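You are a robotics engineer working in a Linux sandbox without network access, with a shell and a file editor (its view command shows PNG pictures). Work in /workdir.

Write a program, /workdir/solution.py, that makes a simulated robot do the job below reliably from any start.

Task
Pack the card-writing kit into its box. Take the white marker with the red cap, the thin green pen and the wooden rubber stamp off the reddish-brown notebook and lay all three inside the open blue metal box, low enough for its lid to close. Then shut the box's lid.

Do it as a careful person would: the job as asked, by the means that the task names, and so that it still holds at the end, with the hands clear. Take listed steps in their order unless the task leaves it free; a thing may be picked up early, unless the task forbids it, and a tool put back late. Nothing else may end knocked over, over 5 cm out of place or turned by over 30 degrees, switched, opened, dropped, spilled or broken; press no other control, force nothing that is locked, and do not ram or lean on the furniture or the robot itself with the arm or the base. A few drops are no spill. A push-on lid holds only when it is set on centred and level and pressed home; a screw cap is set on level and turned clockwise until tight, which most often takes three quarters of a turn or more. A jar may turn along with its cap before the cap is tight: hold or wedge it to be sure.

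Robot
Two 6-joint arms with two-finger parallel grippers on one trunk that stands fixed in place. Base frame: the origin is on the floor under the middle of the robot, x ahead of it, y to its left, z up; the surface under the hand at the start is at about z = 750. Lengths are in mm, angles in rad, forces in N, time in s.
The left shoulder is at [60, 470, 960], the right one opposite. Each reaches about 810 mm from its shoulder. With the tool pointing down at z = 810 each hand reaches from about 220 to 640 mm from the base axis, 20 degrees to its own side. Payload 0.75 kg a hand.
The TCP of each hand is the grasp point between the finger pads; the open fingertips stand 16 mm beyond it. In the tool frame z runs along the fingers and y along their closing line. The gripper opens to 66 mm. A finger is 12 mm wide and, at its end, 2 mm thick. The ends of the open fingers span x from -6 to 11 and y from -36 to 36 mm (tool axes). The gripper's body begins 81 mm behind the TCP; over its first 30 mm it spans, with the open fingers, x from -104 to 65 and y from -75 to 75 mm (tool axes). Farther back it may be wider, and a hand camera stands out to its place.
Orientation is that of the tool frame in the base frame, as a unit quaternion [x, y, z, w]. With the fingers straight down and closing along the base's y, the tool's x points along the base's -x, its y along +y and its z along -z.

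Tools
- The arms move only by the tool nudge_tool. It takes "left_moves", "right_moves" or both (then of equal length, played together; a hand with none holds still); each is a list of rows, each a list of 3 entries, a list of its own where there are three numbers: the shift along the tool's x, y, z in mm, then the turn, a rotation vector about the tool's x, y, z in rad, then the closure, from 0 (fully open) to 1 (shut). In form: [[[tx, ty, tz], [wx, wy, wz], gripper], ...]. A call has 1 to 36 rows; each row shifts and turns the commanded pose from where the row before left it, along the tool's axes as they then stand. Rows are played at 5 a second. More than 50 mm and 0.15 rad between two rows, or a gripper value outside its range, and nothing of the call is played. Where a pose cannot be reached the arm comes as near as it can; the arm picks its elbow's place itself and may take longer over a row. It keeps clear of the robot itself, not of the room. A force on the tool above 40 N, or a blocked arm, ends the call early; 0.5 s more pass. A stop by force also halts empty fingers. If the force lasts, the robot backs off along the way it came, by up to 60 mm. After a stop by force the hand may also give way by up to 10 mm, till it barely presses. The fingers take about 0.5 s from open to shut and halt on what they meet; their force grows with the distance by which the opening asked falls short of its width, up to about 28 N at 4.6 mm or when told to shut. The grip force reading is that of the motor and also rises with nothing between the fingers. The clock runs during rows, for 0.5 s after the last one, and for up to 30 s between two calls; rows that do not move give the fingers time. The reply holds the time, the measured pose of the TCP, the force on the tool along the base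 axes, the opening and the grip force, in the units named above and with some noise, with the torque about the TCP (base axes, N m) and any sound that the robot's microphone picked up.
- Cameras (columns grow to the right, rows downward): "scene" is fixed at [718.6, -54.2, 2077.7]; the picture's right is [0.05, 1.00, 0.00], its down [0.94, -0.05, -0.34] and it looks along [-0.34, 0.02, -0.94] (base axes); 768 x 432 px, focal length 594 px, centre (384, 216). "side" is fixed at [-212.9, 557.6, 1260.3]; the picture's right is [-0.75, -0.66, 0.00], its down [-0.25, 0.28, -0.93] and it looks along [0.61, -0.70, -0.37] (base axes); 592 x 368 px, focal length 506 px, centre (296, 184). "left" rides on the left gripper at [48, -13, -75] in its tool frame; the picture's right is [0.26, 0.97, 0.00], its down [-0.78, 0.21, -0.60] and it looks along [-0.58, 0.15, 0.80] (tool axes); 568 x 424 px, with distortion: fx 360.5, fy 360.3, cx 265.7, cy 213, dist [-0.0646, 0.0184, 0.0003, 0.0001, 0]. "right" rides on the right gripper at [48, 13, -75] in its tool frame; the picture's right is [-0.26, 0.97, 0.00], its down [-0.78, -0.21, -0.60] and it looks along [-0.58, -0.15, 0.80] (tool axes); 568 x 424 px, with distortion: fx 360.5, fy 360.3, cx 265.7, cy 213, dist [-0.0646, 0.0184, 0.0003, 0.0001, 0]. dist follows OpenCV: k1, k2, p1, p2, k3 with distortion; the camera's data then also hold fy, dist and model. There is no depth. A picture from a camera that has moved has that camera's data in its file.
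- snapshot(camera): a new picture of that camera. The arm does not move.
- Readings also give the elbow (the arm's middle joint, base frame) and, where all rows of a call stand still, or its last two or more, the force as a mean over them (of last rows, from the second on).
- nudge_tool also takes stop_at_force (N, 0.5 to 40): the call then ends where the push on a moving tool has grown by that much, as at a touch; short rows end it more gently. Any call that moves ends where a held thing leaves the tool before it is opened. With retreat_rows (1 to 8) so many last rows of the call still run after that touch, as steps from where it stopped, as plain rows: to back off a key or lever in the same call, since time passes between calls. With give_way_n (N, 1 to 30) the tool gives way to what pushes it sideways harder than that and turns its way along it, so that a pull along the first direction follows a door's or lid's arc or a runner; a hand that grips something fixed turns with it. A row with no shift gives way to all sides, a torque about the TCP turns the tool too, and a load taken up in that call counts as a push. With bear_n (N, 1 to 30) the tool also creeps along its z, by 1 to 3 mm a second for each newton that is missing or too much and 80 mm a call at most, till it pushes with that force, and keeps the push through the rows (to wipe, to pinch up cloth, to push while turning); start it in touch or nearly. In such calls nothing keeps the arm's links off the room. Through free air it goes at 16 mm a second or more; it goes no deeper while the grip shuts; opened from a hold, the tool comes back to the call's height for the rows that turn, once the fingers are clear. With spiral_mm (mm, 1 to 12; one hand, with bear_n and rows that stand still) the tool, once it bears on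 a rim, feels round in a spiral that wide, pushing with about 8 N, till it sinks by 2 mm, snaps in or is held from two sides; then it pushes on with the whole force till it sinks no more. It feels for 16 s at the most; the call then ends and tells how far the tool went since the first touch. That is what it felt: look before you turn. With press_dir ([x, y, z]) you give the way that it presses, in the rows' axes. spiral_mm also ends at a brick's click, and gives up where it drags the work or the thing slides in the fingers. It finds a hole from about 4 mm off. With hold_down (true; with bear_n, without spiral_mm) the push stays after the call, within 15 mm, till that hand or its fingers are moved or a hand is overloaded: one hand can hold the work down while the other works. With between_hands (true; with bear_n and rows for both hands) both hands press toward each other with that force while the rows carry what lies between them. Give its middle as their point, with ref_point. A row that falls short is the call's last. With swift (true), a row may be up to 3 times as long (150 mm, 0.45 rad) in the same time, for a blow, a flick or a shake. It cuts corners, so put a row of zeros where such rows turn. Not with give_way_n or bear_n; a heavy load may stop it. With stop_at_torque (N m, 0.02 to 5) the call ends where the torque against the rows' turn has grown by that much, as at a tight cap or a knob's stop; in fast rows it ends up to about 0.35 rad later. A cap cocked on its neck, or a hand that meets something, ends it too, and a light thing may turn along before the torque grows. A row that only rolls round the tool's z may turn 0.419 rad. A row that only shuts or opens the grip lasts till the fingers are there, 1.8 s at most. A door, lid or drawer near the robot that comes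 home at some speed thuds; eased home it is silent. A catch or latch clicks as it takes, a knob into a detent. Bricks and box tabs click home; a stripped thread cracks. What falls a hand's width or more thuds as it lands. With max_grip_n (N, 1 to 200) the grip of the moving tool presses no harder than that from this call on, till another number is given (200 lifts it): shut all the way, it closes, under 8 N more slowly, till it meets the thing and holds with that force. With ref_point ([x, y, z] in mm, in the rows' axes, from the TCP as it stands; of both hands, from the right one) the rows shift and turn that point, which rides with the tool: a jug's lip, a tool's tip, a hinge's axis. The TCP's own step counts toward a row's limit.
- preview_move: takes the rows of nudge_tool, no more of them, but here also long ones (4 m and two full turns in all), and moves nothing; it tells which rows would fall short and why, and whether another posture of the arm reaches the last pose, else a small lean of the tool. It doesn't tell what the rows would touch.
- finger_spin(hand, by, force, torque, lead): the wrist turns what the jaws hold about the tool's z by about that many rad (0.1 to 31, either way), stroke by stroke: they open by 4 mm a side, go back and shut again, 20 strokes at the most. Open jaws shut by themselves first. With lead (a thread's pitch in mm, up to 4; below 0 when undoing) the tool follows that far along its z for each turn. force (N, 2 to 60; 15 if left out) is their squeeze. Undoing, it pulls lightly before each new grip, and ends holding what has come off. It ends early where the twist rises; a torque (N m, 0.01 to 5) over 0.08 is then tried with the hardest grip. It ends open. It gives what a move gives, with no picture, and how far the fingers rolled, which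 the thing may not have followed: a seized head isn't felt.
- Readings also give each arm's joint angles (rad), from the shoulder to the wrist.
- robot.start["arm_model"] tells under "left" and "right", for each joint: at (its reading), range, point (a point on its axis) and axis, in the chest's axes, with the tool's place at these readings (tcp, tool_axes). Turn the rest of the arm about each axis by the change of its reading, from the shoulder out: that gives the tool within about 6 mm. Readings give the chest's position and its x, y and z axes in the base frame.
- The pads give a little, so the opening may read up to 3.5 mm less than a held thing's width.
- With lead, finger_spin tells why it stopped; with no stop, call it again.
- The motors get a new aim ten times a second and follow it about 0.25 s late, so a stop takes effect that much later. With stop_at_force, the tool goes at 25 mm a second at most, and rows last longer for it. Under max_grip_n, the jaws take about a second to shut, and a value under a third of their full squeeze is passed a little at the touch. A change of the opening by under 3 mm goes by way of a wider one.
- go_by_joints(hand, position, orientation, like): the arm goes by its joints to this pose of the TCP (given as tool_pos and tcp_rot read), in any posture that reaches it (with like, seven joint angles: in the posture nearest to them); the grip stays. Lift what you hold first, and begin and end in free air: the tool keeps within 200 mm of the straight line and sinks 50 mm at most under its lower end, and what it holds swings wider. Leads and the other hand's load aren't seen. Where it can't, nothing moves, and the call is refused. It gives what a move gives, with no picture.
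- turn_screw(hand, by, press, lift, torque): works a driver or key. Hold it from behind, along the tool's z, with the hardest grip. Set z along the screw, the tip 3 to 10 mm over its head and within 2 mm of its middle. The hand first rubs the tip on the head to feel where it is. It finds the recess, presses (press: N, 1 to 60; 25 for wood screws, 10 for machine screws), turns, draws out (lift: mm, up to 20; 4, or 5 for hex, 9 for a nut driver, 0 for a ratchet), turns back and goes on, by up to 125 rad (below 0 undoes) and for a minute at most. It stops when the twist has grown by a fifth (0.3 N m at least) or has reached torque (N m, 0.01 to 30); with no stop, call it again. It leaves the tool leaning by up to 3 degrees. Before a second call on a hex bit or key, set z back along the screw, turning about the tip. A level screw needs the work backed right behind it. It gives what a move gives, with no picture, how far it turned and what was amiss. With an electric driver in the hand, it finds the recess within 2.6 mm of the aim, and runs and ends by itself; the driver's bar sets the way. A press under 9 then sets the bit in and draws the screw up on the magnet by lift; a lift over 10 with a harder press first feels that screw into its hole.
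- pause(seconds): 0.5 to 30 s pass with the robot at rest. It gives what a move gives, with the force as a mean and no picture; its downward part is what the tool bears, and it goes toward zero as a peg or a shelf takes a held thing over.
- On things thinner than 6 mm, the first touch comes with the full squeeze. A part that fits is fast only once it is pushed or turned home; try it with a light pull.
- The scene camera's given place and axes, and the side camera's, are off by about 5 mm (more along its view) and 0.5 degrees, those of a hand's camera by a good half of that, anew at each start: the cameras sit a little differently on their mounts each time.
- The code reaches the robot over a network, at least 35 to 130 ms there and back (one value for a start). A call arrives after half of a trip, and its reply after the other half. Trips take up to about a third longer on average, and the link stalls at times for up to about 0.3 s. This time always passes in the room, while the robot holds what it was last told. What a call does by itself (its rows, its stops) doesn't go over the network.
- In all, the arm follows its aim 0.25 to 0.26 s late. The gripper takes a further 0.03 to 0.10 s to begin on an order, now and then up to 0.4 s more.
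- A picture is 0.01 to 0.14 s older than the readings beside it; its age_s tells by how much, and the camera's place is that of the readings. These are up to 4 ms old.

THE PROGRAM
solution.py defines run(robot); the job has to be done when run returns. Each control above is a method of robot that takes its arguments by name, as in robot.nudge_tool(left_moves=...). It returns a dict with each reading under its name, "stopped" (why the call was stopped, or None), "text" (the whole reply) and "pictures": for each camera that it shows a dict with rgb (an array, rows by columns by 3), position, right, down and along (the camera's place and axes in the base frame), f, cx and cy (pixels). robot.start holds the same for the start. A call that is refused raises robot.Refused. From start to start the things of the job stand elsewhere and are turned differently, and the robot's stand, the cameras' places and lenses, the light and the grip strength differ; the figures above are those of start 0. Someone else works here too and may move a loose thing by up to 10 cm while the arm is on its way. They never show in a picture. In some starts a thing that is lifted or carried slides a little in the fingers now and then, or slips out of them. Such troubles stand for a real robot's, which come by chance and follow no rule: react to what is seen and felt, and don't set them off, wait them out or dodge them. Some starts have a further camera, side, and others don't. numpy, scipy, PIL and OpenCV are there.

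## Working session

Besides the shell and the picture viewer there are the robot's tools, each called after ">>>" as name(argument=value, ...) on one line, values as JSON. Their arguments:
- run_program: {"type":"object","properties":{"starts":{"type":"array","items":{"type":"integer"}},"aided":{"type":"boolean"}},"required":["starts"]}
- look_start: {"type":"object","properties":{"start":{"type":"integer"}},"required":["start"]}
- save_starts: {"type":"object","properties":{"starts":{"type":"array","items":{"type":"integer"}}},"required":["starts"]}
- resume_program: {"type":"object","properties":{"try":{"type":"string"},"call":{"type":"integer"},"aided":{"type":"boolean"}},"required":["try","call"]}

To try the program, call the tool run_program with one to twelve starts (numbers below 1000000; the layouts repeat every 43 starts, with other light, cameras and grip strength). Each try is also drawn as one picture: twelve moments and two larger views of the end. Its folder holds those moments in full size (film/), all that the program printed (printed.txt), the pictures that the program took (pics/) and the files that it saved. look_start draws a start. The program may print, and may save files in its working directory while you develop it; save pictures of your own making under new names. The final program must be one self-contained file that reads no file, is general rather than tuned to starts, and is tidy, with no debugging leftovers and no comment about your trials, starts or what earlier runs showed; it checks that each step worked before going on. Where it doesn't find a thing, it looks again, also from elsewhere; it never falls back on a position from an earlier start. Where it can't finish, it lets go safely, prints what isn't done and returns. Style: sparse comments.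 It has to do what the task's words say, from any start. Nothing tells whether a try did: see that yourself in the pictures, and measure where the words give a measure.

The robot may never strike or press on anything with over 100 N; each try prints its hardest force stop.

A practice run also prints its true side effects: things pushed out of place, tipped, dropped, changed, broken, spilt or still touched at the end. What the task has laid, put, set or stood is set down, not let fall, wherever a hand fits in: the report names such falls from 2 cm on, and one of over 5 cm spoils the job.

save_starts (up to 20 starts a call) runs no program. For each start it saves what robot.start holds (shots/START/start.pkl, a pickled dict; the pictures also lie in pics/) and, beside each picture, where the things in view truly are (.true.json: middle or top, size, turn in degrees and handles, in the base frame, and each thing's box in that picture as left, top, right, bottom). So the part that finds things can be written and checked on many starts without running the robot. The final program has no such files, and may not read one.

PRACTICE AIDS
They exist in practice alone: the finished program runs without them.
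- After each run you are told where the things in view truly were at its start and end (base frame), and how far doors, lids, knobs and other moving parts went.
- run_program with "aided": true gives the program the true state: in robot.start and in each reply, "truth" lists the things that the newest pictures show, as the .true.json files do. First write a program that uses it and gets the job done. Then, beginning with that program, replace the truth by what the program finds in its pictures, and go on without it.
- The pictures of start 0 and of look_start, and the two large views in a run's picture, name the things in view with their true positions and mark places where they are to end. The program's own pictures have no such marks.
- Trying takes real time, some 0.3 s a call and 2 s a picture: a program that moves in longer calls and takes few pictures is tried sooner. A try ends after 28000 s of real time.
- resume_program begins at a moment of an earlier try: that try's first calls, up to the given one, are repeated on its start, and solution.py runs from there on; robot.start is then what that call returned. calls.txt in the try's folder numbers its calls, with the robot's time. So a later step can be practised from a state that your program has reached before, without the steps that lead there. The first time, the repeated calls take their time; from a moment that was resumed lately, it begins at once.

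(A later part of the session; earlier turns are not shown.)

>>> run_program(starts=[2024,2025,2026,2027,2028,2029,2030,2031,2032])

```text
start 2024: the program ran to its end; ended at 258 s after 159 calls; force stops 4, the hardest at 40 N; side effects: none; picture: runs/034_start2024/film.png
truly, at the start (base frame, mm): marker pen middle [470.0, 190.0, 773.0], turned -90.0 degrees; cash box middle [447.0, -40.0, 776.0], turned -92.0 degrees; rubber stamp middle [340.0, 190.0, 803.0], turned -90.0 degrees; pen middle [410.0, 190.0, 769.0], turned -90.0 degrees; cash box lid middle [577.0, -45.0, 884.0], turned to 105.0 degrees (shut 0.0, open 105.0); large brocade gift tub middle [330.0, -270.0, 767.0], turned -90.0 degrees; notebook middle [400.0, 190.0, 757.0], turned -90.0 degrees; small brocade gift tub middle [450.0, -270.0, 768.0], turned -90.0 degrees; prayer mat case middle [655.0, 339.0, 954.0], turned 21.0 degrees; lemon tart box middle [653.0, 246.0, 887.0], turned 5.0 degrees; white flower sprig middle [713.0, 233.0, 899.0], turned -82.0 degrees
truly, at the end (base frame, mm): marker pen middle [418.0, -3.0, 763.0], turned 88.0 degrees; cash box middle [447.0, -40.0, 776.0], turned -92.0 degrees; rubber stamp middle [462.0, -111.0, 772.0], turned 180.0 degrees; pen middle [489.0, -38.0, 760.0], turned -92.0 degrees; cash box lid middle [445.0, -40.0, 826.0], turned to -0.0 degrees (shut 0.0, open 105.0); large brocade gift tub middle [330.0, -270.0, 767.0], turned -90.0 degrees; notebook middle [400.0, 190.0, 757.0], turned -90.0 degrees; small brocade gift tub middle [450.0, -270.0, 768.0], turned -90.0 degrees; lining cloth middle [390.0, -470.0, 756.0]; brown hamper middle [400.0, 570.0, 812.0], turned -90.0 degrees
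truly, parts that move: cash box lid turns from 0 (shut) to 105 (open) degrees: 105 at the start, -0 to 105 on the way, -0 at the end; packed hamper lid turns from 0 (shut) to 110 (open) degrees: 109.5 at the start, 109.5 to 109.5 on the way, 109.5 at the end; heat gun switch slides from 0 (shut) to 21 (open) mm: 0 at the start, 0 to 0 on the way, 0 at the end
Setback: the left arm stopped: stopped in row 5 (left hand): the force on the tool passed its limit at 40 N (the readings are from after the stop); the commanded pose is now the measured one.
Setback: the left arm stopped: stopped in row 4 (left hand): the force on the tool passed its limit at 40 N (the readings are from after the stop); the commanded pose is now the measured one.
Setback: the left arm stopped: stopped in row 3 (left hand): the force on the tool passed its limit at 40 N (the readings are from after the stop); the commanded pose is now the measured one.
Setback: the left arm stopped: stopped in row 4 (left hand): the force on the tool passed its limit at 40 N (the readings are from after the stop); the commanded pose is now the measured one.
The kit is packed and the lid is shut.

start 2025: the program ran to its end; ended at 353 s after 209 calls; force stops 0; side effects: none; picture: runs/034_start2025/film.png
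truly, at the start (base frame, mm): marker pen middle [470.0, 140.0, 773.0], turned -90.0 degrees; cash box middle [441.0, -83.0, 776.0], turned 92.0 degrees; rubber stamp middle [340.0, 140.0, 803.0], turned -90.0 degrees; pen middle [410.0, 140.0, 769.0], turned -90.0 degrees; cash box lid middle [311.0, -89.0, 884.0], turned to 105.0 degrees (shut 0.0, open 105.0); large brocade gift tub middle [330.0, -320.0, 767.0], turned -90.0 degrees; notebook middle [400.0, 140.0, 757.0], turned -90.0 degrees; small brocade gift tub middle [450.0, -320.0, 768.0], turned -90.0 degrees; prayer mat case middle [655.0, 289.0, 954.0], turned 21.0 degrees
truly, at the end (base frame, mm): marker pen middle [492.0, -183.0, 764.0], turned 79.0 degrees; cash box middle [467.0, -140.0, 776.0], turned 81.0 degrees; rubber stamp middle [435.0, -184.0, 770.0], turned -9.0 degrees; pen middle [477.0, -112.0, 760.0], turned 81.0 degrees; cash box lid middle [469.0, -141.0, 826.0], turned to -0.0 degrees (shut 0.0, open 105.0); large brocade gift tub middle [330.0, -320.0, 767.0], turned -90.0 degrees; small brocade gift tub middle [450.0, -320.0, 768.0], turned -90.0 degrees; brown hamper middle [400.0, 520.0, 812.0], turned -90.0 degrees; notebook middle [400.0, 140.0, 757.0], turned -90.0 degrees; brown hamper lid middle [400.0, 654.0, 971.0], turned to 110.0 degrees (shut 0.0, open 110.0); lining cloth middle [390.0, -520.0, 756.0]
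truly, parts that move: cash box lid turns from 0 (shut) to 105 (open) degrees: 105 at the start, -0 to 105 on the way, -0 at the end; brown hamper lid turns from 0 (shut) to 110 (open) degrees: 110 at the start, 110 to 110 on the way, 110 at the end; heat gun switch slides from 0 (shut) to 21 (open) mm: 0 at the start, 0 to 0 on the way, 0 at the end
Setback: the box has moved.
Setback: the left arm stopped: stopped in row 9 (left hand): the held thing left the tool; the commanded pose is now the measured one.
The kit is packed and the lid is shut.

start 2026: the program ran to its end; ended at 285 s after 174 calls; force stops 1, the hardest at 40 N; side effects: none; picture: runs/034_start2026/film.png
truly, at the start (base frame, mm): marker pen middle [420.0, 140.0, 773.0], turned -90.0 degrees; cash box middle [352.0, -111.0, 776.0], turned -99.0 degrees; rubber stamp middle [290.0, 140.0, 803.0], turned -90.0 degrees; pen middle [360.0, 140.0, 769.0], turned -90.0 degrees; cash box lid middle [480.0, -132.0, 884.0], turned to 105.0 degrees (shut 0.0, open 105.0); large brocade gift tub middle [280.0, -320.0, 767.0], turned -90.0 degrees; small brocade gift tub middle [400.0, -320.0, 768.0], turned -90.0 degrees; notebook middle [350.0, 140.0, 757.0], turned -90.0 degrees; prayer mat case middle [605.0, 289.0, 954.0], turned 21.0 degrees; lemon tart box middle [603.0, 196.0, 887.0], turned 5.0 degrees; heat gun switch middle [572.0, -367.0, 804.0], slid to 0.0 (shut 0.0, open 21.0); white flower sprig middle [663.0, 183.0, 899.0], turned -82.0 degrees; heat gun middle [643.0, -342.0, 782.0], turned 10.0 degrees; white flower sprig middle [650.0, 239.0, 892.0], turned -81.0 degrees; leaf sprig middle [661.0, 234.0, 918.0], turned -81.0 degrees
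truly, at the end (base frame, mm): marker pen middle [316.0, -106.0, 764.0], turned -99.0 degrees; cash box middle [352.0, -111.0, 776.0], turned -99.0 degrees; rubber stamp middle [389.0, -80.0, 770.0], turned 171.0 degrees; pen middle [359.0, -108.0, 759.0], turned 99.0 degrees; cash box lid middle [350.0, -111.0, 826.0], turned to -0.0 degrees (shut 0.0, open 105.0); large brocade gift tub middle [280.0, -320.0, 767.0], turned -90.0 degrees; small brocade gift tub middle [400.0, -320.0, 768.0], turned -90.0 degrees; brown hamper middle [350.0, 520.0, 812.0], turned -90.0 degrees; notebook middle [350.0, 140.0, 757.0], turned -90.0 degrees; brown hamper lid middle [350.0, 654.0, 971.0], turned to 110.0 degrees (shut 0.0, open 110.0); prayer mat case middle [605.0, 289.0, 954.0], turned 21.0 degrees; lining cloth middle [340.0, -520.0, 756.0]; lemon tart box middle [603.0, 196.0, 887.0], turned 5.0 degrees; heat gun switch middle [572.0, -367.0, 804.0], slid to 0.0 (shut 0.0, open 21.0)
truly, parts that move: cash box lid turns from 0 (shut) to 105 (open) degrees: 105 at the start, -0 to 105 on the way, -0 at the end; heat gun switch slides from 0 (shut) to 21 (open) mm: 0 at the start, 0 to 0 on the way, 0 at the end; brown hamper lid turns from 0 (shut) to 110 (open) degrees: 110 at the start, 110 to 110 on the way, 110 at the end
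Setback: the left arm stopped: stopped in row 6 (left hand): the force on the tool passed its limit at 40 N (the readings are from after the stop); the commanded pose is now the measured one.
The kit is packed and the lid is shut.

start 2027: the program ran to its end; ended at 388 s after 216 calls; force stops 0; side effects: none; picture: runs/034_start2027/film.png
truly, at the start (base frame, mm): marker pen middle [420.0, 140.0, 773.0], turned -90.0 degrees; cash box middle [439.0, -54.0, 776.0], turned 4.0 degrees; rubber stamp middle [290.0, 140.0, 803.0], turned -90.0 degrees; pen middle [360.0, 140.0, 769.0], turned -90.0 degrees; cash box lid middle [430.0, 76.0, 884.0], turned to 105.0 degrees (shut 0.0, open 105.0); notebook middle [350.0, 140.0, 757.0], turned -90.0 degrees; prayer mat case middle [605.0, 289.0, 954.0], turned 21.0 degrees; lemon tart box middle [603.0, 196.0, 887.0], turned 5.0 degrees; white flower sprig middle [663.0, 183.0, 899.0], turned -82.0 degrees; white flower sprig middle [650.0, 238.0, 892.0], turned -81.0 degrees; leaf sprig middle [661.0, 234.0, 918.0], turned -81.0 degrees; leaf sprig middle [682.0, 174.0, 894.0], turned -81.0 degrees; packed hamper lid middle [668.0, 340.0, 976.0], turned to 109.5 degrees (shut 0.0, open 110.0); white flower sprig middle [697.0, 179.0, 901.0], turned -81.0 degrees; shrink film middle [676.0, 238.0, 903.0]; large brocade gift tub middle [280.0, -320.0, 767.0], turned -90.0 degrees
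truly, at the end (base frame, mm): marker pen middle [433.0, -71.0, 764.0], turned -162.0 degrees; cash box middle [452.0, -23.0, 776.0], turned 19.0 degrees; rubber stamp middle [396.0, -12.0, 770.0], turned -41.0 degrees; pen middle [487.0, -39.0, 760.0], turned 18.0 degrees; cash box lid middle [439.0, 15.0, 883.0], turned to 46.0 degrees (shut 0.0, open 105.0); large brocade gift tub middle [280.0, -320.0, 767.0], turned -90.0 degrees; small brocade gift tub middle [400.0, -320.0, 768.0], turned -90.0 degrees; brown hamper middle [350.0, 520.0, 812.0], turned -90.0 degrees; notebook middle [350.0, 140.0, 757.0], turned -90.0 degrees; prayer mat case middle [605.0, 283.0, 955.0], turned 22.0 degrees; lining cloth middle [340.0, -520.0, 756.0]; lemon tart box middle [603.0, 192.0, 888.0], turned 6.0 degrees; heat gun switch middle [572.0, -367.0, 804.0], slid to 0.0 (shut 0.0, open 21.0)
truly, parts that move: cash box lid turns from 0 (shut) to 105 (open) degrees: 105 at the start, 45.6 to 105 on the way, 46 at the end; packed hamper lid turns from 0 (shut) to 110 (open) degrees: 109.5 at the start, 109.5 to 109.5 on the way, 109.5 at the end; heat gun switch slides from 0 (shut) to 21 (open) mm: 0 at the start, 0 to 0 on the way, 0 at the end; brown hamper lid turns from 0 (shut) to 110 (open) degrees: 110 at the start, 110 to 110 on the way, 110 at the end
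Setback: the marker is not where it was.
Setback: the marker slipped out.
Setback: the lid is caught on something and drags the box along, so it is left alone.
Not done: the lid is not shut.

start 2028: the program ran to its end; ended at 323 s after 187 calls; force stops 0; side effects: none; picture: runs/034_start2028/film.png
truly, at the start (base frame, mm): marker pen middle [470.0, 140.0, 773.0], turned -90.0 degrees; cash box middle [435.0, -87.0, 776.0], turned -23.0 degrees; rubber stamp middle [340.0, 140.0, 803.0], turned -90.0 degrees; pen middle [410.0, 140.0, 769.0], turned -90.0 degrees; cash box lid middle [485.0, 33.0, 884.0], turned to 105.0 degrees (shut 0.0, open 105.0); notebook middle [400.0, 140.0, 757.0], turned -90.0 degrees; prayer mat case middle [655.0, 289.0, 954.0], turned 21.0 degrees; lemon tart box middle [653.0, 196.0, 887.0], turned 5.0 degrees; white flower sprig middle [713.0, 183.0, 899.0], turned -82.0 degrees; large brocade gift tub middle [330.0, -320.0, 767.0], turned -90.0 degrees; white flower sprig middle [700.0, 239.0, 892.0], turned -81.0 degrees; leaf sprig middle [711.0, 234.0, 918.0], turned -81.0 degrees; leaf sprig middle [732.0, 174.0, 894.0], turned -81.0 degrees; small brocade gift tub middle [450.0, -320.0, 768.0], turned -90.0 degrees; white flower sprig middle [747.0, 180.0, 901.0], turned -81.0 degrees; shrink film middle [726.0, 239.0, 903.0]
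truly, at the end (base frame, mm): marker pen middle [386.0, -106.0, 764.0], turned -23.0 degrees; cash box middle [435.0, -87.0, 776.0], turned -23.0 degrees; rubber stamp middle [407.0, -41.0, 770.0], turned -83.0 degrees; pen middle [458.0, -109.0, 758.0], turned -46.0 degrees; cash box lid middle [434.0, -89.0, 826.0], turned to -0.0 degrees (shut 0.0, open 105.0); large brocade gift tub middle [330.0, -320.0, 767.0], turned -90.0 degrees; small brocade gift tub middle [450.0, -320.0, 768.0], turned -90.0 degrees; notebook middle [400.0, 140.0, 757.0], turned -90.0 degrees; brown hamper middle [400.0, 520.0, 812.0], turned -90.0 degrees; lining cloth middle [390.0, -520.0, 756.0]
truly, parts that move: cash box lid turns from 0 (shut) to 105 (open) degrees: 105 at the start, -0 to 105 on the way, -0 at the end; heat gun switch slides from 0 (shut) to 21 (open) mm: 0 at the start, 0 to 0 on the way, 0 at the end; brown hamper lid turns from 0 (shut) to 110 (open) degrees: 110 at the start, 110 to 110 on the way, 110 at the end; packed hamper lid turns from 0 (shut) to 110 (open) degrees: 109.5 at the start, 109.5 to 109.5 on the way, 109.5 at the end
Setback: the pen is not where it was.
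The kit is packed and the lid is shut.

start 2029: the program ran to its end; ended at 313 s after 175 calls; force stops 0; side effects: none; picture: runs/034_start2029/film.png
truly, at the start (base frame, mm): marker pen middle [470.0, 90.0, 773.0], turned -90.0 degrees; cash box middle [357.0, -157.0, 776.0], turned 96.0 degrees; rubber stamp middle [340.0, 90.0, 803.0], turned -90.0 degrees; pen middle [410.0, 90.0, 769.0], turned -90.0 degrees; cash box lid middle [228.0, -171.0, 884.0], turned to 105.0 degrees (shut 0.0, open 105.0); notebook middle [400.0, 90.0, 757.0], turned -90.0 degrees; large brocade gift tub middle [330.0, -370.0, 767.0], turned -90.0 degrees; prayer mat case middle [655.0, 239.0, 954.0], turned 21.0 degrees; lemon tart box middle [653.0, 146.0, 887.0], turned 5.0 degrees; small brocade gift tub middle [450.0, -370.0, 768.0], turned -90.0 degrees; white flower sprig middle [713.0, 133.0, 899.0], turned -82.0 degrees
truly, at the end (base frame, mm): marker pen middle [386.0, -161.0, 764.0], turned 96.0 degrees; cash box middle [357.0, -157.0, 776.0], turned 96.0 degrees; rubber stamp middle [319.0, -119.0, 772.0], turned 8.0 degrees; pen middle [340.0, -162.0, 758.0], turned 92.0 degrees; cash box lid middle [359.0, -157.0, 826.0], turned to -0.0 degrees (shut 0.0, open 105.0); large brocade gift tub middle [330.0, -370.0, 767.0], turned -90.0 degrees; brown hamper middle [400.0, 470.0, 812.0], turned -90.0 degrees; brown hamper lid middle [400.0, 604.0, 971.0], turned to 110.0 degrees (shut 0.0, open 110.0); small brocade gift tub middle [450.0, -370.0, 768.0], turned -90.0 degrees; notebook middle [400.0, 90.0, 757.0], turned -90.0 degrees; lining cloth middle [390.0, -570.0, 756.0]
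truly, parts that move: cash box lid turns from 0 (shut) to 105 (open) degrees: 105 at the start, -0 to 105 on the way, -0 at the end; brown hamper lid turns from 0 (shut) to 110 (open) degrees: 110 at the start, 110 to 110 on the way, 110 at the end
The kit is packed and the lid is shut.

start 2030: the program ran to its end; ended at 261 s after 164 calls; force stops 0; side effects: none; picture: runs/034_start2030/film.png
truly, at the start (base frame, mm): marker pen middle [420.0, 90.0, 773.0], turned -90.0 degrees; cash box middle [442.0, -162.0, 776.0], turned -171.0 degrees; rubber stamp middle [290.0, 90.0, 803.0], turned -90.0 degrees; pen middle [360.0, 90.0, 769.0], turned -90.0 degrees; cash box lid middle [463.0, -290.0, 884.0], turned to 105.0 degrees (shut 0.0, open 105.0); notebook middle [350.0, 90.0, 757.0], turned -90.0 degrees; lemon tart box middle [603.0, 146.0, 887.0], turned 5.0 degrees; prayer mat case middle [605.0, 239.0, 954.0], turned 21.0 degrees; white flower sprig middle [663.0, 133.0, 899.0], turned -82.0 degrees; large brocade gift tub middle [280.0, -370.0, 767.0], turned -90.0 degrees; white flower sprig middle [650.0, 189.0, 892.0], turned -81.0 degrees; leaf sprig middle [661.0, 184.0, 918.0], turned -81.0 degrees; small brocade gift tub middle [400.0, -370.0, 768.0], turned -90.0 degrees; leaf sprig middle [682.0, 124.0, 894.0], turned -81.0 degrees; white flower sprig middle [697.0, 130.0, 901.0], turned -81.0 degrees
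truly, at the end (base frame, mm): marker pen middle [427.0, -121.0, 762.0], turned -168.0 degrees; cash box middle [442.0, -162.0, 776.0], turned -171.0 degrees; rubber stamp middle [484.0, -189.0, 770.0], turned -51.0 degrees; pen middle [406.0, -180.0, 759.0], turned 28.0 degrees; cash box lid middle [442.0, -160.0, 826.0], turned to -0.0 degrees (shut 0.0, open 105.0); large brocade gift tub middle [280.0, -370.0, 767.0], turned -90.0 degrees; brown hamper middle [350.0, 470.0, 812.0], turned -90.0 degrees; small brocade gift tub middle [400.0, -370.0, 768.0], turned -90.0 degrees; notebook middle [350.0, 90.0, 757.0], turned -90.0 degrees; prayer mat case middle [605.0, 239.0, 954.0], turned 21.0 degrees; lining cloth middle [340.0, -570.0, 756.0]
truly, parts that move: cash box lid turns from 0 (shut) to 105 (open) degrees: 105 at the start, -0 to 105 on the way, -0 at the end; packed hamper lid turns from 0 (shut) to 110 (open) degrees: 109.5 at the start, 109.5 to 109.5 on the way, 109.5 at the end; brown hamper lid turns from 0 (shut) to 110 (open) degrees: 110 at the start, 110 to 110 on the way, 110 at the end; heat gun switch slides from 0 (shut) to 21 (open) mm: 0 at the start, 0 to 0 on the way, 0 at the end
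The kit is packed and the lid is shut.

start 2031: the program ran to its end; ended at 283 s after 178 calls; force stops 0; side effects: none; picture: runs/034_start2031/film.png
truly, at the start (base frame, mm): marker pen middle [420.0, 140.0, 773.0], turned -90.0 degrees; cash box middle [314.0, -98.0, 776.0], turned -79.0 degrees; rubber stamp middle [290.0, 140.0, 803.0], turned -90.0 degrees; pen middle [360.0, 140.0, 769.0], turned -90.0 degrees; cash box lid middle [442.0, -74.0, 884.0], turned to 105.0 degrees (shut 0.0, open 105.0); notebook middle [350.0, 140.0, 757.0], turned -90.0 degrees; large brocade gift tub middle [280.0, -320.0, 767.0], turned -90.0 degrees; small brocade gift tub middle [400.0, -320.0, 768.0], turned -90.0 degrees; prayer mat case middle [605.0, 289.0, 954.0], turned 21.0 degrees; lemon tart box middle [603.0, 196.0, 887.0], turned 5.0 degrees; white flower sprig middle [663.0, 183.0, 899.0], turned -82.0 degrees; white flower sprig middle [650.0, 238.0, 892.0], turned -81.0 degrees; heat gun switch middle [572.0, -367.0, 804.0], slid to 0.0 (shut 0.0, open 21.0); leaf sprig middle [661.0, 234.0, 918.0], turned -81.0 degrees; leaf sprig middle [682.0, 174.0, 894.0], turned -81.0 degrees; heat gun middle [643.0, -342.0, 782.0], turned 10.0 degrees
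truly, at the end (base frame, mm): marker pen middle [271.0, -71.0, 763.0], turned -79.0 degrees; cash box middle [314.0, -98.0, 776.0], turned -79.0 degrees; rubber stamp middle [325.0, -58.0, 770.0], turned -169.0 degrees; pen middle [308.0, -139.0, 758.0], turned -79.0 degrees; cash box lid middle [312.0, -99.0, 826.0], turned to -0.0 degrees (shut 0.0, open 105.0); large brocade gift tub middle [280.0, -320.0, 767.0], turned -90.0 degrees; small brocade gift tub middle [400.0, -320.0, 768.0], turned -90.0 degrees; brown hamper middle [350.0, 520.0, 812.0], turned -90.0 degrees; notebook middle [350.0, 139.0, 757.0], turned -90.0 degrees; brown hamper lid middle [350.0, 654.0, 971.0], turned to 110.0 degrees (shut 0.0, open 110.0); prayer mat case middle [605.0, 289.0, 954.0], turned 21.0 degrees; lining cloth middle [340.0, -520.0, 756.0]; lemon tart box middle [603.0, 196.0, 887.0], turned 5.0 degrees; heat gun switch middle [572.0, -367.0, 804.0], slid to 0.0 (shut 0.0, open 21.0)
truly, parts that move: cash box lid turns from 0 (shut) to 105 (open) degrees: 105 at the start, -0 to 105 on the way, -0 at the end; heat gun switch slides from 0 (shut) to 21 (open) mm: 0 at the start, 0 to 0 on the way, 0 at the end; brown hamper lid turns from 0 (shut) to 110 (open) degrees: 110 at the start, 110 to 110 on the way, 110 at the end; packed hamper lid turns from 0 (shut) to 110 (open) degrees: 109.5 at the start, 109.5 to 109.5 on the way, 109.5 at the end
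Setback: the marker is not where it was.
The kit is packed and the lid is shut.

start 2032: the program ran to its end; ended at 290 s after 171 calls; force stops 0; side effects: none; picture: runs/034_start2032/film.png
truly, at the start (base frame, mm): marker pen middle [420.0, 190.0, 773.0], turned -90.0 degrees; cash box middle [350.0, -40.0, 776.0], turned 101.0 degrees; rubber stamp middle [290.0, 190.0, 803.0], turned -90.0 degrees; pen middle [360.0, 190.0, 769.0], turned -90.0 degrees; cash box lid middle [222.0, -64.0, 884.0], turned to 105.0 degrees (shut 0.0, open 105.0); notebook middle [350.0, 190.0, 757.0], turned -90.0 degrees; prayer mat case middle [605.0, 339.0, 954.0], turned 21.0 degrees; lemon tart box middle [603.0, 246.0, 887.0], turned 5.0 degrees; white flower sprig middle [663.0, 233.0, 899.0], turned -82.0 degrees; white flower sprig middle [650.0, 289.0, 892.0], turned -81.0 degrees; large brocade gift tub middle [280.0, -270.0, 767.0], turned -90.0 degrees; leaf sprig middle [661.0, 284.0, 918.0], turned -81.0 degrees; leaf sprig middle [682.0, 224.0, 894.0], turned -81.0 degrees; small brocade gift tub middle [400.0, -270.0, 768.0], turned -90.0 degrees; white flower sprig middle [697.0, 230.0, 901.0], turned -81.0 degrees; shrink film middle [676.0, 289.0, 903.0]
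truly, at the end (base frame, mm): marker pen middle [377.0, 4.0, 763.0], turned -79.0 degrees; cash box middle [350.0, -40.0, 776.0], turned 101.0 degrees; rubber stamp middle [307.0, -7.0, 770.0], turned 161.0 degrees; pen middle [359.0, -71.0, 758.0], turned 118.0 degrees; cash box lid middle [352.0, -40.0, 826.0], turned to -0.0 degrees (shut 0.0, open 105.0); large brocade gift tub middle [280.0, -270.0, 767.0], turned -90.0 degrees; small brocade gift tub middle [400.0, -270.0, 768.0], turned -90.0 degrees; notebook middle [350.0, 190.0, 757.0], turned -90.0 degrees; lining cloth middle [340.0, -470.0, 756.0]; brown hamper middle [350.0, 570.0, 812.0], turned -90.0 degrees; prayer mat case middle [605.0, 339.0, 954.0], turned 21.0 degrees; lemon tart box middle [603.0, 246.0, 887.0], turned 5.0 degrees
truly, parts that move: cash box lid turns from 0 (shut) to 105 (open) degrees: 105 at the start, -0 to 105 on the way, -0 at the end; heat gun switch slides from 0 (shut) to 21 (open) mm: 0 at the start, 0 to 0 on the way, 0 at the end
The kit is packed and the lid is shut.
```

View /workdir/runs/034_start2024/film.png

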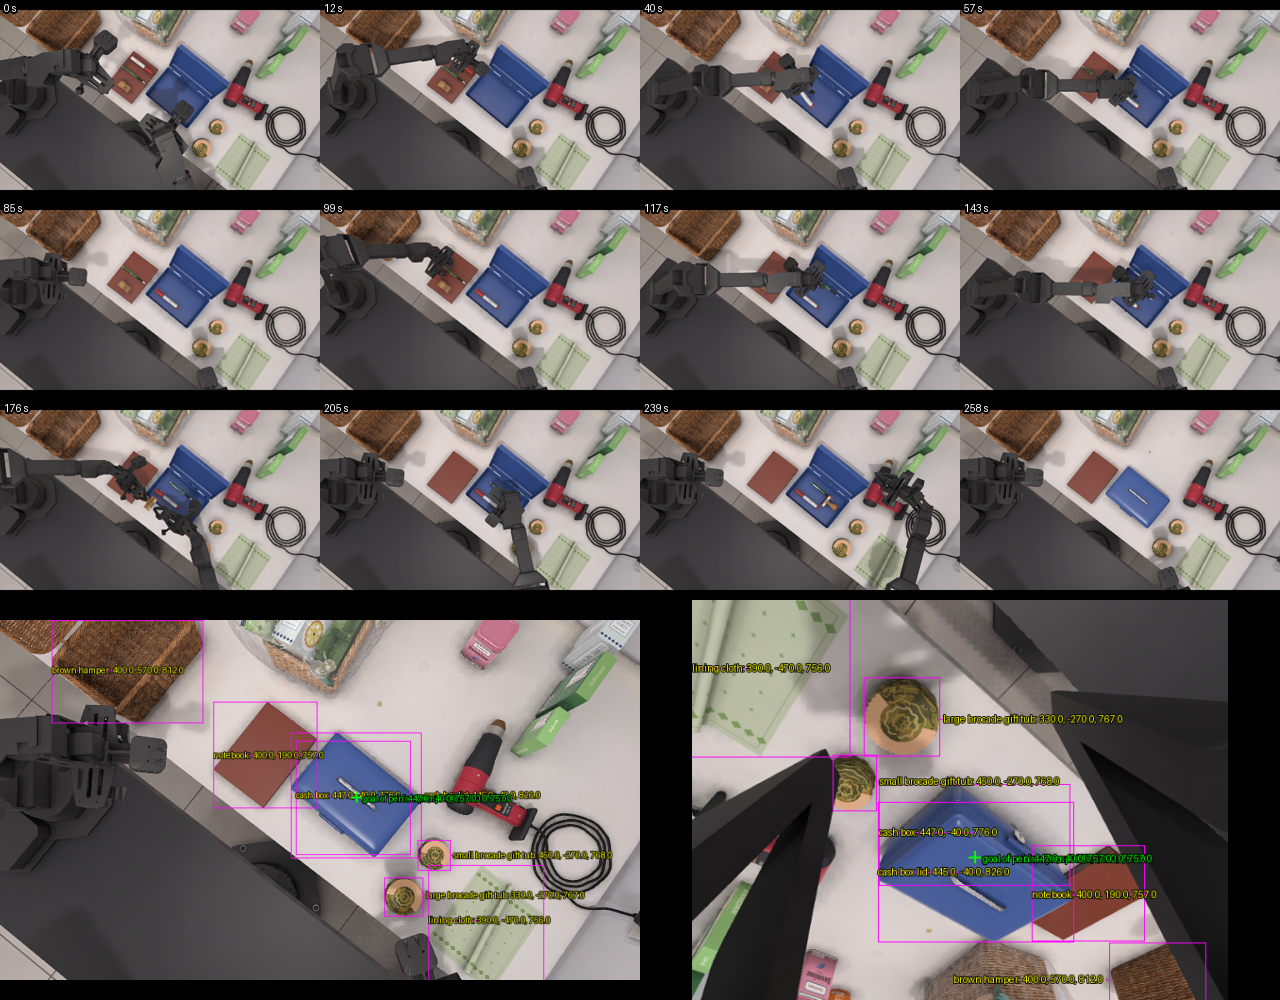

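```bash
cd /workdir; ls; ls src; cat build.py; tail -45 runs/034_start2024/calls.txt | tr '\n' ';'; echo; tail -30 runs/034_start2026/calls.txt | tr '\n' ';'
```

```text
D.pkl
G.npy
all.py
body.py
body2.py
build.py
cal.pkl
dev.py
devtail.py
droptail.py
e1.py
ed.py
exp1.py
exphead.py
final_candidate.py
fitrod.py
fitstamp.py
fr1.py
fr2.py
lg.sh
lib.py
mkresume.py
mock.py
mont.py
ov.py
pics
rs.py
runs
sc1.py
sc2.py
sc3.py
shots
solution.py
src
src_v1
src_v10
src_v2
src_v3
src_v4
src_v5
src_v6
src_v7
src_v8
src_v9
st1.py
stampposes.pkl
stampviews.pkl
stampviews.py
start0
stucktail.py
study.py
sv.py
t1.py
t2.py
t3.py
t4.py
t5.py
t6.py
t7.py
t8.py
t9.py
tab.py
tab2.py
u1.py
u2.py
u3.py
u4.py
u5.py
u6.py
u7.py
u8.py
v
w1.py
w2.py
w3.py
w4.py
w5.py
w6.py
w7.py
x1.py
x2.py
x3.py
y1.py
y2.py
z1.py
z2.py
z3.py
z4.py
z5.py
a_geom.py
b_arm.py
c_shapes.py
d_vision.py
e_world.py
f_rig.py
g_plan.py
h_job.py
import glob,sys
s=''.join(open(f).read() for f in sorted(glob.glob('/workdir/src/*.py')))
for extra in sys.argv[1:]: s+=open(extra).read()
open('/workdir/solution.py','w').write(s);compile(s,'solution.py','exec');print(len(s.split('\n')),'lines')
115 163.5 s nudge_tool;116 166.0 s nudge_tool;117 172.7 s nudge_tool;118 176.2 s nudge_tool;119 176.3 s snapshot;120 179.1 s nudge_tool;121 180.9 s nudge_tool;122 182.4 s nudge_tool;123 183.9 s nudge_tool;124 185.3 s nudge_tool;125 187.6 s nudge_tool;126 191.0 s nudge_tool;127 192.2 s nudge_tool;128 200.7 s nudge_tool;129 202.1 s nudge_tool;130 202.2 s snapshot;131 204.5 s nudge_tool;132 204.6 s snapshot;133 206.8 s nudge_tool;134 208.8 s nudge_tool;135 210.3 s nudge_tool;136 211.3 s nudge_tool;137 212.2 s nudge_tool;138 213.2 s nudge_tool;139 214.2 s nudge_tool;140 215.1 s nudge_tool;141 216.1 s nudge_tool;142 217.1 s nudge_tool;143 218.0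 s nudge_tool;144 219.0 s nudge_tool;145 220.4 s nudge_tool;146 224.3 s nudge_tool;147 226.5 s nudge_tool;148 226.6 s snapshot;149 231.8 s nudge_tool;150 231.9 s snapshot;151 239.2 s nudge_tool;152 239.2 s snapshot;153 241.4 s nudge_tool;154 243.3 s nudge_tool;155 250.5 s nudge_tool;156 252.7 s nudge_tool;157 257.2 s nudge_tool;158 257.3 s snapshot;159 257.9 s snapshot;
145 237.4 s nudge_tool;146 238.4 s nudge_tool;147 239.4 s nudge_tool;148 240.3 s nudge_tool;149 241.3 s nudge_tool;150 242.3 s nudge_tool;151 243.2 s nudge_tool;152 244.2 s nudge_tool;153 245.2 s nudge_tool;154 246.2 s nudge_tool;155 247.1 s nudge_tool;156 248.1 s nudge_tool;157 249.1 s nudge_tool;158 250.0 s nudge_tool;159 251.0 s nudge_tool;160 252.4 s nudge_tool;161 256.5 s nudge_tool;162 257.9 s nudge_tool;163 257.9 s snapshot;164 262.9 s nudge_tool;165 263.0 s snapshot;166 268.9 s nudge_tool;167 269.0 s snapshot;168 271.1 s nudge_tool;169 273.5 s nudge_tool;170 280.2 s nudge_tool;171 282.4 s nudge_tool;172 284.8 s nudge_tool;173 284.8 s snapshot;174 285.2 s snapshot;
```

```bash
cd /workdir; cat src/b_arm.py
```

```text
# ---------------------------------------------------------------- the arms' geometry

UPPER_ARM, FOREARM, HAND_LENGTH, ELBOW_OFFSET = 305.9, 300.0, 200.0, 0.196
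JOINT_LOW = np.array([-1.9, -1.2, 0.36, -2.0, 0.35, -2.9])
JOINT_HIGH = np.array([1.9, 1.17, 2.7, 2.0, 2.12, 2.9])
FULL_OPEN, TIP, PAD_MIDDLE = 66.0, 16.0, 2.5
FINGER_BALLS = 24


def shoulder(hand):
    return np.array([60.0, 470.0 * SIDE[hand], 960.0])


def joint_frames(hand, q):
    base = shift(*shoulder(hand)) @ turn("z", q[..., 0])
    upper = base @ turn("y", q[..., 1] + ELBOW_OFFSET)
    fore = upper @ shift(z=UPPER_ARM) @ turn("y", q[..., 2] - ELBOW_OFFSET)
    roll = fore @ shift(z=FOREARM) @ turn("z", q[..., 3])
    bend = roll @ turn("y", q[..., 4])
    return base, upper, fore, roll, bend, bend @ turn("z", q[..., 5]) @ shift(z=HAND_LENGTH)


def tool_pose(hand, q):
    return joint_frames(hand, q)[-1]


def jacobian(hand, q):
    frames = joint_frames(hand, q)
    axes = np.array([F[:3, k] for F, k in zip(frames, (2, 1, 1, 2, 1, 2))])
    levers = np.array([frames[-1][:3, 3] - F[:3, 3] for F in frames])
    return np.vstack([np.cross(axes, levers).T, axes.T])


def joints_for(hand, T):
    """Elbow-up joint angles for tool poses."""
    d = T[..., :3, 3] - HAND_LENGTH * T[..., :3, 2] - shoulder(hand)
    far = norm(d)
    lean = np.arccos(d[..., 2] / far)
    heading = np.arctan2(d[..., 1], d[..., 0])
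    excess = UPPER_ARM ** 2 - FOREARM ** 2
    upper = lean - np.arccos(np.clip((far ** 2 + excess) / (2 * UPPER_ARM * far), -1, 1))
    fore = lean + np.arccos(np.clip((far ** 2 - excess) / (2 * FOREARM * far), -1, 1))
    M = turn("y", -fore) @ turn("z", -heading) @ T
    return np.stack([heading, upper - ELBOW_OFFSET, fore - upper + ELBOW_OFFSET,
                     np.arctan2(M[..., 1, 2], M[..., 0, 2]), np.arccos(np.clip(M[..., 2, 2], -1, 1)),
                     np.arctan2(M[..., 2, 1], -M[..., 2, 0])], -1)


def leeway(q):
    """How far (rad) the joints stay within their range."""
    return np.minimum(q - JOINT_LOW, JOINT_HIGH - q).min(-1)


def hand_balls(hand, opening):
    """Rows of x, y, z, radius that cover the hand in its own frame, fingers first."""
    finger = [(14, -1, 7, 1.2, 2), (3, -4, 9, 3, 3.5), (-10, -7, 11.5, 5, 5.5),
              (-25, -11, 14, 7.5, 8), (-45, -16, 17, 11, 12), (-65, -12, 13, 11, 12)]
    balls = [(x, s * (opening / 2 + y), z, r)
             for z, x0, x1, y, r in finger for x in (x0, x1) for s in (1, -1)]
    balls += [(x, y, -86, 17) for x in (-13, 14) for y in (-63, -38, -13, 13, 38, 63)]
    balls += [(55, -13 * SIDE[hand], -81, 15), (38, -13 * SIDE[hand], -86, 10)]
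    balls += [(x, y, z, 21) for x, z in ((-92, -115), (-70, -124)) for y in (-10, 10)]
    balls += [(-45, 0, -122, 17), (-5, 0, -115, 31), (0, 0, -150, 36), (0, 0, -178, 35),
              (0, 0, -203, 35)]
    return np.array(balls, float)


def placed(T, balls):
    centres = carry(T, balls[..., :3])
    return np.concatenate([centres, np.broadcast_to(balls[..., 3:], centres.shape[:-1] + (1,))], -1)


def link_balls(hand, q):
    _, upper, fore, _, _, _ = joint_frames(hand, q)
    on_fore = np.array([(0, 0, z, 37 if z > 170 else 30) for z in range(0, 280, 30)], float)
    on_upper = np.array([(0, 0, z, 40) for z in (0, 60, 120, 180, 240)], float)
    return np.concatenate([placed(fore, on_fore), placed(upper, on_upper)], -2)


def ball_gap(A, B):
    """The least distance between two sets of balls."""
    a, b = A[..., :3], B[..., :3]
    square = (a * a).sum(-1)[..., :, None] + (b * b).sum(-1)[..., None, :] - 2 * a @ np.swapaxes(b, -1, -2)
    return (np.sqrt(np.maximum(square, 0)) - A[..., :, None, 3] - B[..., None, :, 3]).min((-1, -2))


def block(T, low, high):
    low, high = np.array(low, float), np.array(high, float)
    return inverse(T @ shift(*(low + high) / 2)), (high - low) / 2


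def block_gap(balls, blocks):
    """The least distance between balls (..., n, 4) and any of the blocks."""
    least = np.full(balls.shape[:-2], 1e3)
    rows = balls.reshape(-1, 4).astype(np.float32).T.copy()
    for T, half in blocks:
        T = T.astype(np.float32)
        d = np.abs(T[:3, :3] @ rows[:3] + T[:3, 3:]) - half.astype(np.float32)[:, None]
        d = np.sqrt((np.maximum(d, 0) ** 2).sum(0)) + np.minimum(d.max(0), 0) - rows[3]
        least = np.minimum(least, d.reshape(balls.shape[:-1]).min(-1))
    return least
```

```bash
cd /workdir; wc src/*; sed -n 1,400p src/h_job.py
```

```text
  117   485  3179 src/a_geom.py
  103   650  4385 src/b_arm.py
  173  1148  8852 src/c_shapes.py
  259  1824 14887 src/d_vision.py
  154   930  7770 src/e_world.py
  174   911  8290 src/f_rig.py
  312  2126 17304 src/g_plan.py
  309  1383 14000 src/h_job.py
 1601  9457 78667 total

# ---------------------------------------------------------------- the job

TRIES = 6


class Job:
    def __init__(self, robot):
        self.rig, self.world = Rig(robot), World()
        self.planner = Planner(self.rig, self.world)
        self.arms = list(self.rig.arms.values())
        self.failures = dict.fromkeys(self.world.items + [self.world.box], 0)
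        self.subject, self.fallen, self.shut = self.world.box, set(), False

    def travel(self, arm, goal):
        self.rig.follow(arm, self.planner.route(arm, goal), 26 if arm.load else 36)

    def park(self, arm):
        """Wait beside the work, out of the fixed camera's way and with the hand's camera on it."""
        side = SIDE[arm.hand]
        goal = shift(215, 300 * side, 1070) @ turn("z", -side * rad(55)) @ DOWN
        arm.opening = FULL_OPEN
        if differs(arm.pose, goal, 45, 0.5):
            self.travel(arm, goal)

    def survey(self, radius=200):
        self.world.survey(self.rig.view("scene", self.world.box), radius)

    def check_box(self, planned):
        self.survey()
        if differs(planned, self.world.box.pose, 6, rad(3)):
            raise Trouble("the box has moved")

    def look(self, arm, wanted=()):
        """Take a picture with the hand's camera and learn from it where that hand truly is."""
        view = self.rig.view(arm.hand, self.world.box)
        return view, arm.learn(lambda expected, spread: self.world.align(view, expected, spread, wanted))

    def overview(self):
        for arm in self.arms:
            self.park(arm)
        view = self.rig.view("scene", self.world.box)
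        if self.world.box.pose is not None:
            self.world.gauge_lid(view)
        self.world.survey(view, 200)

    def find(self, thing, closely=False):
        """Look farther afield, and then with the hands' cameras from all sides until the thing is plain."""
        if thing.pose is None:
            self.survey(450)
        if thing.pose is not None and not closely:
            return
        best, found = 0, thing.pose
        for arm, goal in self.planner.lookouts(self.world.last_seen.get(thing, WORK_CENTRE)):
            self.park(self.rig.other(arm))
            self.travel(arm, goal)
            thing.pose = None
            view, _ = self.look(arm, [thing])
            clarity = 0 if thing.pose is None else np.prod(view.match(thing, thing.pose, strict=True))
            if clarity > best:
                best, found = clarity, thing.pose
            thing.pose = found
            if best > (0.8 if isinstance(thing, Stamp) else 0.4):
                break
        if thing.pose is None:
            raise Trouble(f"the {thing.name} is not to be seen")

    def hold(self, arm, item, grip, way_back):
        """Shut the fingers and check that the item is between them."""
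        self.rig.set_opening(arm, 0)
        if abs(arm.width - grip.width + 1.5) > 6:
            self.rig.set_opening(arm, opening_for(grip))
            self.rig.glide(arm, [backed(arm.pose, way_back, 75)])
            raise Trouble(f"the {arm.hand} hand missed the {item.name}")
        x, _, z = (inverse(item.pose @ grip.pose) @ arm.pose)[:3, 3]
        arm.load, arm.grip = item, grip._replace(pose=item.regarded(grip.pose @ shift(x, 0, z)))
        self.world.held.add(item)

    def forget_load(self, arm):
        item, arm.load, arm.grip = arm.load, None, None
        self.world.held.discard(item)
        self.world.last_seen[item] = arm.pose[:3, 3]

    def pick(self, item):
        arm, move = self.planner.fetching(item)
        rig, grip, box = self.rig, item.picks[move.index], self.world.box.pose
        goal, planned = move.pose, item.pose
        self.park(rig.other(arm))
        arm.opening = opening_for(grip)
        self.travel(arm, backed(goal, move.way, 80))
        self.check_box(box)
        for heights in ((50, 32), (9,)):
            self.look(arm, [item])
            if item.pose is not None and isinstance(item, Stamp):
                alike = item.pose @ turn("z", np.array([0, np.pi]))
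                item.pose = min(alike, key=lambda T: norm(gap(planned, T)[3:]))
            if item.pose is None or differs(planned, item.pose, 14, rad(14)):
                raise Trouble(f"the {item.name} is not where it was")
            goal = item.pose @ grip.pose
            rig.glide(arm, backed(goal, move.way, np.array(heights)), 10, 9 if heights[-1] < 10 else np.inf)
        tips = carry(goal, [(PAD_MIDDLE, side * arm.opening / 2, TIP) for side in (1, -1)])
        if (tips[:, 2] - self.world.floor_under(tips)).min() < 5:
            rig.approach(arm, [backed(goal, UP, 4)])
            rig.feel_down(arm, 12)
        else:
            rig.approach(arm, [goal])
        self.hold(arm, item, grip, move.way)
        lifted = backed(arm.pose, UP, 10)
        rig.glide(arm, [lifted, backed(lifted, move.way, 65)])

    def measure_load(self, giver, taker):
        """Find the held item in the picture of the other hand's camera. It may have swung between the pads."""
        item, pivot, axis = giver.load, giver.pose[:3, 3], giver.pose[:3, 1]
        view, _ = self.look(taker)
        spread = loose(5, rad(2.5)) + block_diag(np.zeros((3, 3)), np.outer(axis, axis) * rad(12) ** 2)
        lever = np.eye(6)
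        lever[:3, 3:] = np.cross(giver.load_pose[:3, 3] - pivot, np.eye(3))
        for width, needed in ((1, 0.75), (4, 0.65), (1, 0.5)):
            item.pose = giver.load_pose
            for scale, blur in ((width, 2), (0.3, 1)):
                item.pose = view.climb(view.outline(item, item.pose), pivot, spread * scale, 1000, blur) @ item.pose
            view.fit([item], [lever @ spread @ lever.T])
            share, in_sight = view.match(item, item.pose)
            if share > needed and in_sight > 0.15:
                giver.grip = giver.grip._replace(pose=inverse(item.pose) @ giver.pose)
                return
        raise Trouble(f"the {item.name} is not to be seen in the {giver.hand} hand")

    def pass_over(self, giver, meeting):
        rig, item, take = self.rig, giver.load, meeting.take
        taker = rig.other(giver)
        self.park(taker)
        self.travel(giver, meeting.giver_pose)
        planned, balls = giver.load_pose @ take.pose, placed(giver.load_pose, item.balls)
        self.travel(taker, self.planner.vantage(taker, planned @ shift(z=-70), balls, 35))
        self.measure_load(giver, taker)
        goal = item.pose @ take.pose
        if self.planner.hands_apart(giver, giver.grip, [take])[0] < -2 or differs(planned, goal, 35, rad(20)):
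            raise Trouble(f"the {item.name} has shifted in the fingers")
        taker.opening = opening_for(take)
        rig.glide(taker, goal @ shift(z=-np.array([60, 36])), 10)
        rig.approach(taker, goal @ shift(z=-np.array([14, 0])))
        self.hold(taker, item, take, -taker.pose[:3, 2])
        width, giver.load, giver.grip = giver.grip.width, None, None
        rig.set_opening(giver, width + 16)
        rig.glide(giver, [giver.pose @ shift(z=-70)])
        self.park(giver)
        rig.set_opening(taker, 0)
        return taker

    def set_down(self, arm, spots):
        rig, item, grip, box = self.rig, arm.load, arm.grip, self.world.box.pose
        move = self.planner.placing(arm, item, grip, spots)
        if move.score < HOPELESS:
            raise Trouble(f"the {arm.hand} hand finds no place for the {item.name}")
        self.park(rig.other(arm))
        self.travel(arm, backed(move.pose, move.way, 140))
        self.check_box(box)
        rig.glide(arm, [backed(move.pose, move.way, 85)])
        self.check_box(box)
        above = backed(move.pose, UP, 12)
        rig.approach(arm, [backed(above, move.way, 45), backed(above, move.way, 15), above])
        rig.feel_down(arm, 22)
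        self.forget_load(arm)
        item.pose = item.at_rest(move.pose @ inverse(grip.pose))
        rig.set_opening(arm, grip.width + 10)
        clear = backed(move.pose, move.way, np.array([90, 140]))
        lookout = self.planner.vantage(arm, clear[-1], placed(item.pose, item.balls), 60)
        rig.glide(arm, [backed(arm.pose, UP, 20), *clear, lookout])
        rig.set_opening(arm, FULL_OPEN)
        view, _ = self.look(arm, [item])
        share, in_sight = (0, 1) if item.pose is None else view.match(item, item.pose)
        if share < 0.3 and in_sight > 0.4:
            item.pose = None
            raise Trouble(f"the {item.name} is not where it was laid")

    def deliver(self, arm):
        item, planner = arm.load, self.planner
        spots = planner.spots_in_box(item)
        onward = planner.onward(self.rig.other(arm), item, spots)
        score, meeting = planner.delivering(arm, item, arm.grip, spots, onward)
        if score < HOPELESS or self.failures[item] >= TRIES:
            self.set_down(arm, planner.spots_on_notebook(item))
            raise Trouble(f"the {item.name} had to be put back")
        if meeting:
            arm = self.pass_over(arm, meeting)
        self.set_down(arm, planner.spots_in_box(item))

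    def lower_lid(self):
        """Tip the lid slowly past its balance; its own weight takes it down into its catch."""
        arm, poses = self.planner.lowering()
        rig, box = self.rig, self.world.box.pose
        arm.opening, rig.clicked = 0, False
        self.travel(arm, poses[0])
        self.check_box(box)
        rig.glide(arm, [backed(poses[1], UP, 35)])
        rig.approach(arm, poses[1:2])
        rig.glide(arm, poses[2:-1], 7)
        rig.glide(arm, poses[-1:])
        self.world.set_lid(0)
        self.overview()
        if not self.world.lid_open:
            return
        if self.world.lid_angle < LID_OPEN and differs(box, self.world.box.pose, 25, rad(15)):
            self.failures[self.world.box] = TRIES
            raise Trouble("the lid is caught on something and drags the box along, so it is left alone")
        raise Trouble("the lid has not come down")

    def press_lid(self):
        """Press the lid home, until it clicks or is felt to lie level with the rim."""
        arm, move = self.planner.pressing()
        rig, box = self.rig, self.world.box.pose
        arm.opening = 0
        self.travel(arm, backed(move.pose, move.way, 60))
        self.check_box(box)
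        rig.glide(arm, [backed(move.pose, UP, 16)], 8)
        height = rig.feel_down(arm, 30)
        rig.glide(arm, [backed(arm.pose, move.way, 60)])
        if not rig.clicked and (height is None or height > move.pose[2, 3] + 10):
            raise Trouble("the lid does not lie on the rim")

    def close_box(self):
        if self.world.lid_open:
            self.lower_lid()
        if not self.rig.clicked:
            self.press_lid()
        self.shut = True

    def due(self, item):
        """What fell into the box is taken up once more and laid down properly."""
        return not self.world.packed(item) or (item in self.fallen and self.failures[item] < TRIES)

    def step(self):
        """Do the next part of the job, going by what is seen and felt. False when nothing is left to try."""
        world = self.world
        for arm in self.arms:
            if arm.load:
                self.subject = arm.load
                self.deliver(arm)
                return True
        self.overview()
        if self.shut or self.failures[world.box] >= TRIES:
            return False
        self.subject = world.box
        self.find(world.box)
        self.find(world.notebook)
        waiting = [item for item in world.items if self.due(item)]
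        if not waiting:
            self.close_box()
            return True
        waiting = [item for item in waiting if self.failures[item] < TRIES]
        if not waiting or not world.lid_open:
            return False
        self.subject = item = waiting[0]
        for arm in self.arms:
            self.look(arm)
        self.find(item, closely=isinstance(item, Stamp) and (item.toppled or self.failures[item] > 0))
        if self.due(item):
            self.fallen.discard(item)
            self.pick(item)
        return True

    def recover(self):
        """See what the hands still hold, and draw them back into the clear."""
        self.failures[self.subject] += 1
        self.planner.whim = 2.0 * (self.failures[self.subject] - 1)
        for arm in self.arms:
            if arm.load:
                with suppress(Trouble):
                    self.rig.set_opening(arm, 0)
                if arm.width < 3:
                    arm.load.pose = None
                    self.fallen.add(arm.load)
                    self.forget_load(arm)
        for arm in sorted(self.arms, key=lambda each: bool(each.load)):
            goal = self.planner.way_out(arm)
            if goal is not None:
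                with suppress(Trouble):
                    self.rig.glide(arm, [goal], 10)

    def let_go(self):
        """Lower what a hand still holds until it rests on something, and leave it there."""
        for arm in self.arms:
            if arm.load:
                with suppress(Trouble):
                    opening, height = arm.grip.width + 10, self.world.hover(arm.load, arm.load_pose)
                    self.rig.approach(arm, backed(arm.pose, UP, np.array([27, 12]) - height))
                    self.rig.feel_down(arm, 22)
                    self.forget_load(arm)
                    self.rig.set_opening(arm, opening)
                    self.rig.glide(arm, [backed(arm.pose, UP, 80)])

    def undone(self):
        left = [f"the {item.name} is not in the box" for item in self.world.items if not self.world.packed(item)]
        return left + ["the lid is not shut"] * (not self.shut)


def run(robot):
    job = Job(robot)
    for _ in range(60):
        try:
            if not job.step():
                break
        except Trouble as trouble:
            print(f"Setback: {trouble}.")
            job.recover()
    job.let_go()
    undone = job.undone()
    print("Not done: " + "; ".join(undone) + "." if undone else "The kit is packed and the lid is shut.")
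```

```bash
cd /workdir; head -114 runs/034_start2024/calls.txt | sed 's/ s nudge_tool//; s/ s snapshot/ S/' | tr '\n' ';'; ls runs/034_start2024/pics | grep png | tr '\n' ' '
```

```text
1 3.3;2 6.3;3 6.3 S;4 7.3 S;5 7.6 S;6 11.8;7 11.8 S;8 12.0 S;9 14.7;10 14.7 S;11 16.7;12 18.1;13 19.1;14 20.0;15 21.0;16 21.9;17 22.9;18 23.9;19 24.8;20 25.8;21 26.8;22 27.7;23 29.1;24 31.5;25 40.0;26 41.6;27 42.7;28 45.2;29 46.3;30 48.5;31 48.6 S;32 51.2;33 51.4 S;34 53.5;35 55.5;36 57.1;37 58.0;38 59.0;39 60.0;40 60.9;41 61.9;42 62.9;43 63.8;44 64.8;45 65.8;46 66.7;47 67.7;48 68.6;49 69.6;50 70.7;51 72.0;52 75.4;53 76.8;54 76.8 S;55 78.2;56 79.5;57 84.9;58 84.9 S;59 85.2 S;60 85.5 S;61 92.4;62 92.4 S;63 92.6 S;64 95.2;65 95.3 S;66 97.2;67 98.6;68 99.6;69 100.6;70 101.5;71 102.5;72 103.5;73 104.4;74 105.4;75 106.4;76 107.3;77 108.3;78 109.3;79 110.6;80 113.0;81 117.4;82 117.5 S;83 120.0;84 120.1 S;85 122.4;86 124.2;87 125.9;88 126.9;89 127.9;90 128.8;91 129.8;92 130.8;93 131.7;94 132.7;95 133.7;96 134.6;97 135.6;98 136.5;99 137.5;100 138.9;101 143.3;102 144.9;103 144.9 S;104 150.7;105 150.8 S;106 151.1 S;107 151.4 S;108 155.3;109 155.4 S;110 155.9 S;111 158.5;112 158.7 S;113 160.7;114 162.1;000_left.png 000_right.png 000_scene.png 000_side.png 004_scene.png 005_left.png 006_right.png 009_scene.png 010_left.png 012_left.png 038_scene.png 040_scene.png 065_left.png 070_scene.png 071_left.png 072_right.png 075_scene.png 076_left.png 078_left.png 099_scene.png 101_scene.png 123_left.png 125_scene.png 126_left.png 127_right.png 129_scene.png 130_left.png 132_left.png 141_right.png 154_scene.png 156_scene.png 173_right.png 176_scene.png 178_scene.png 185_scene.png 186_scene.png 
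```

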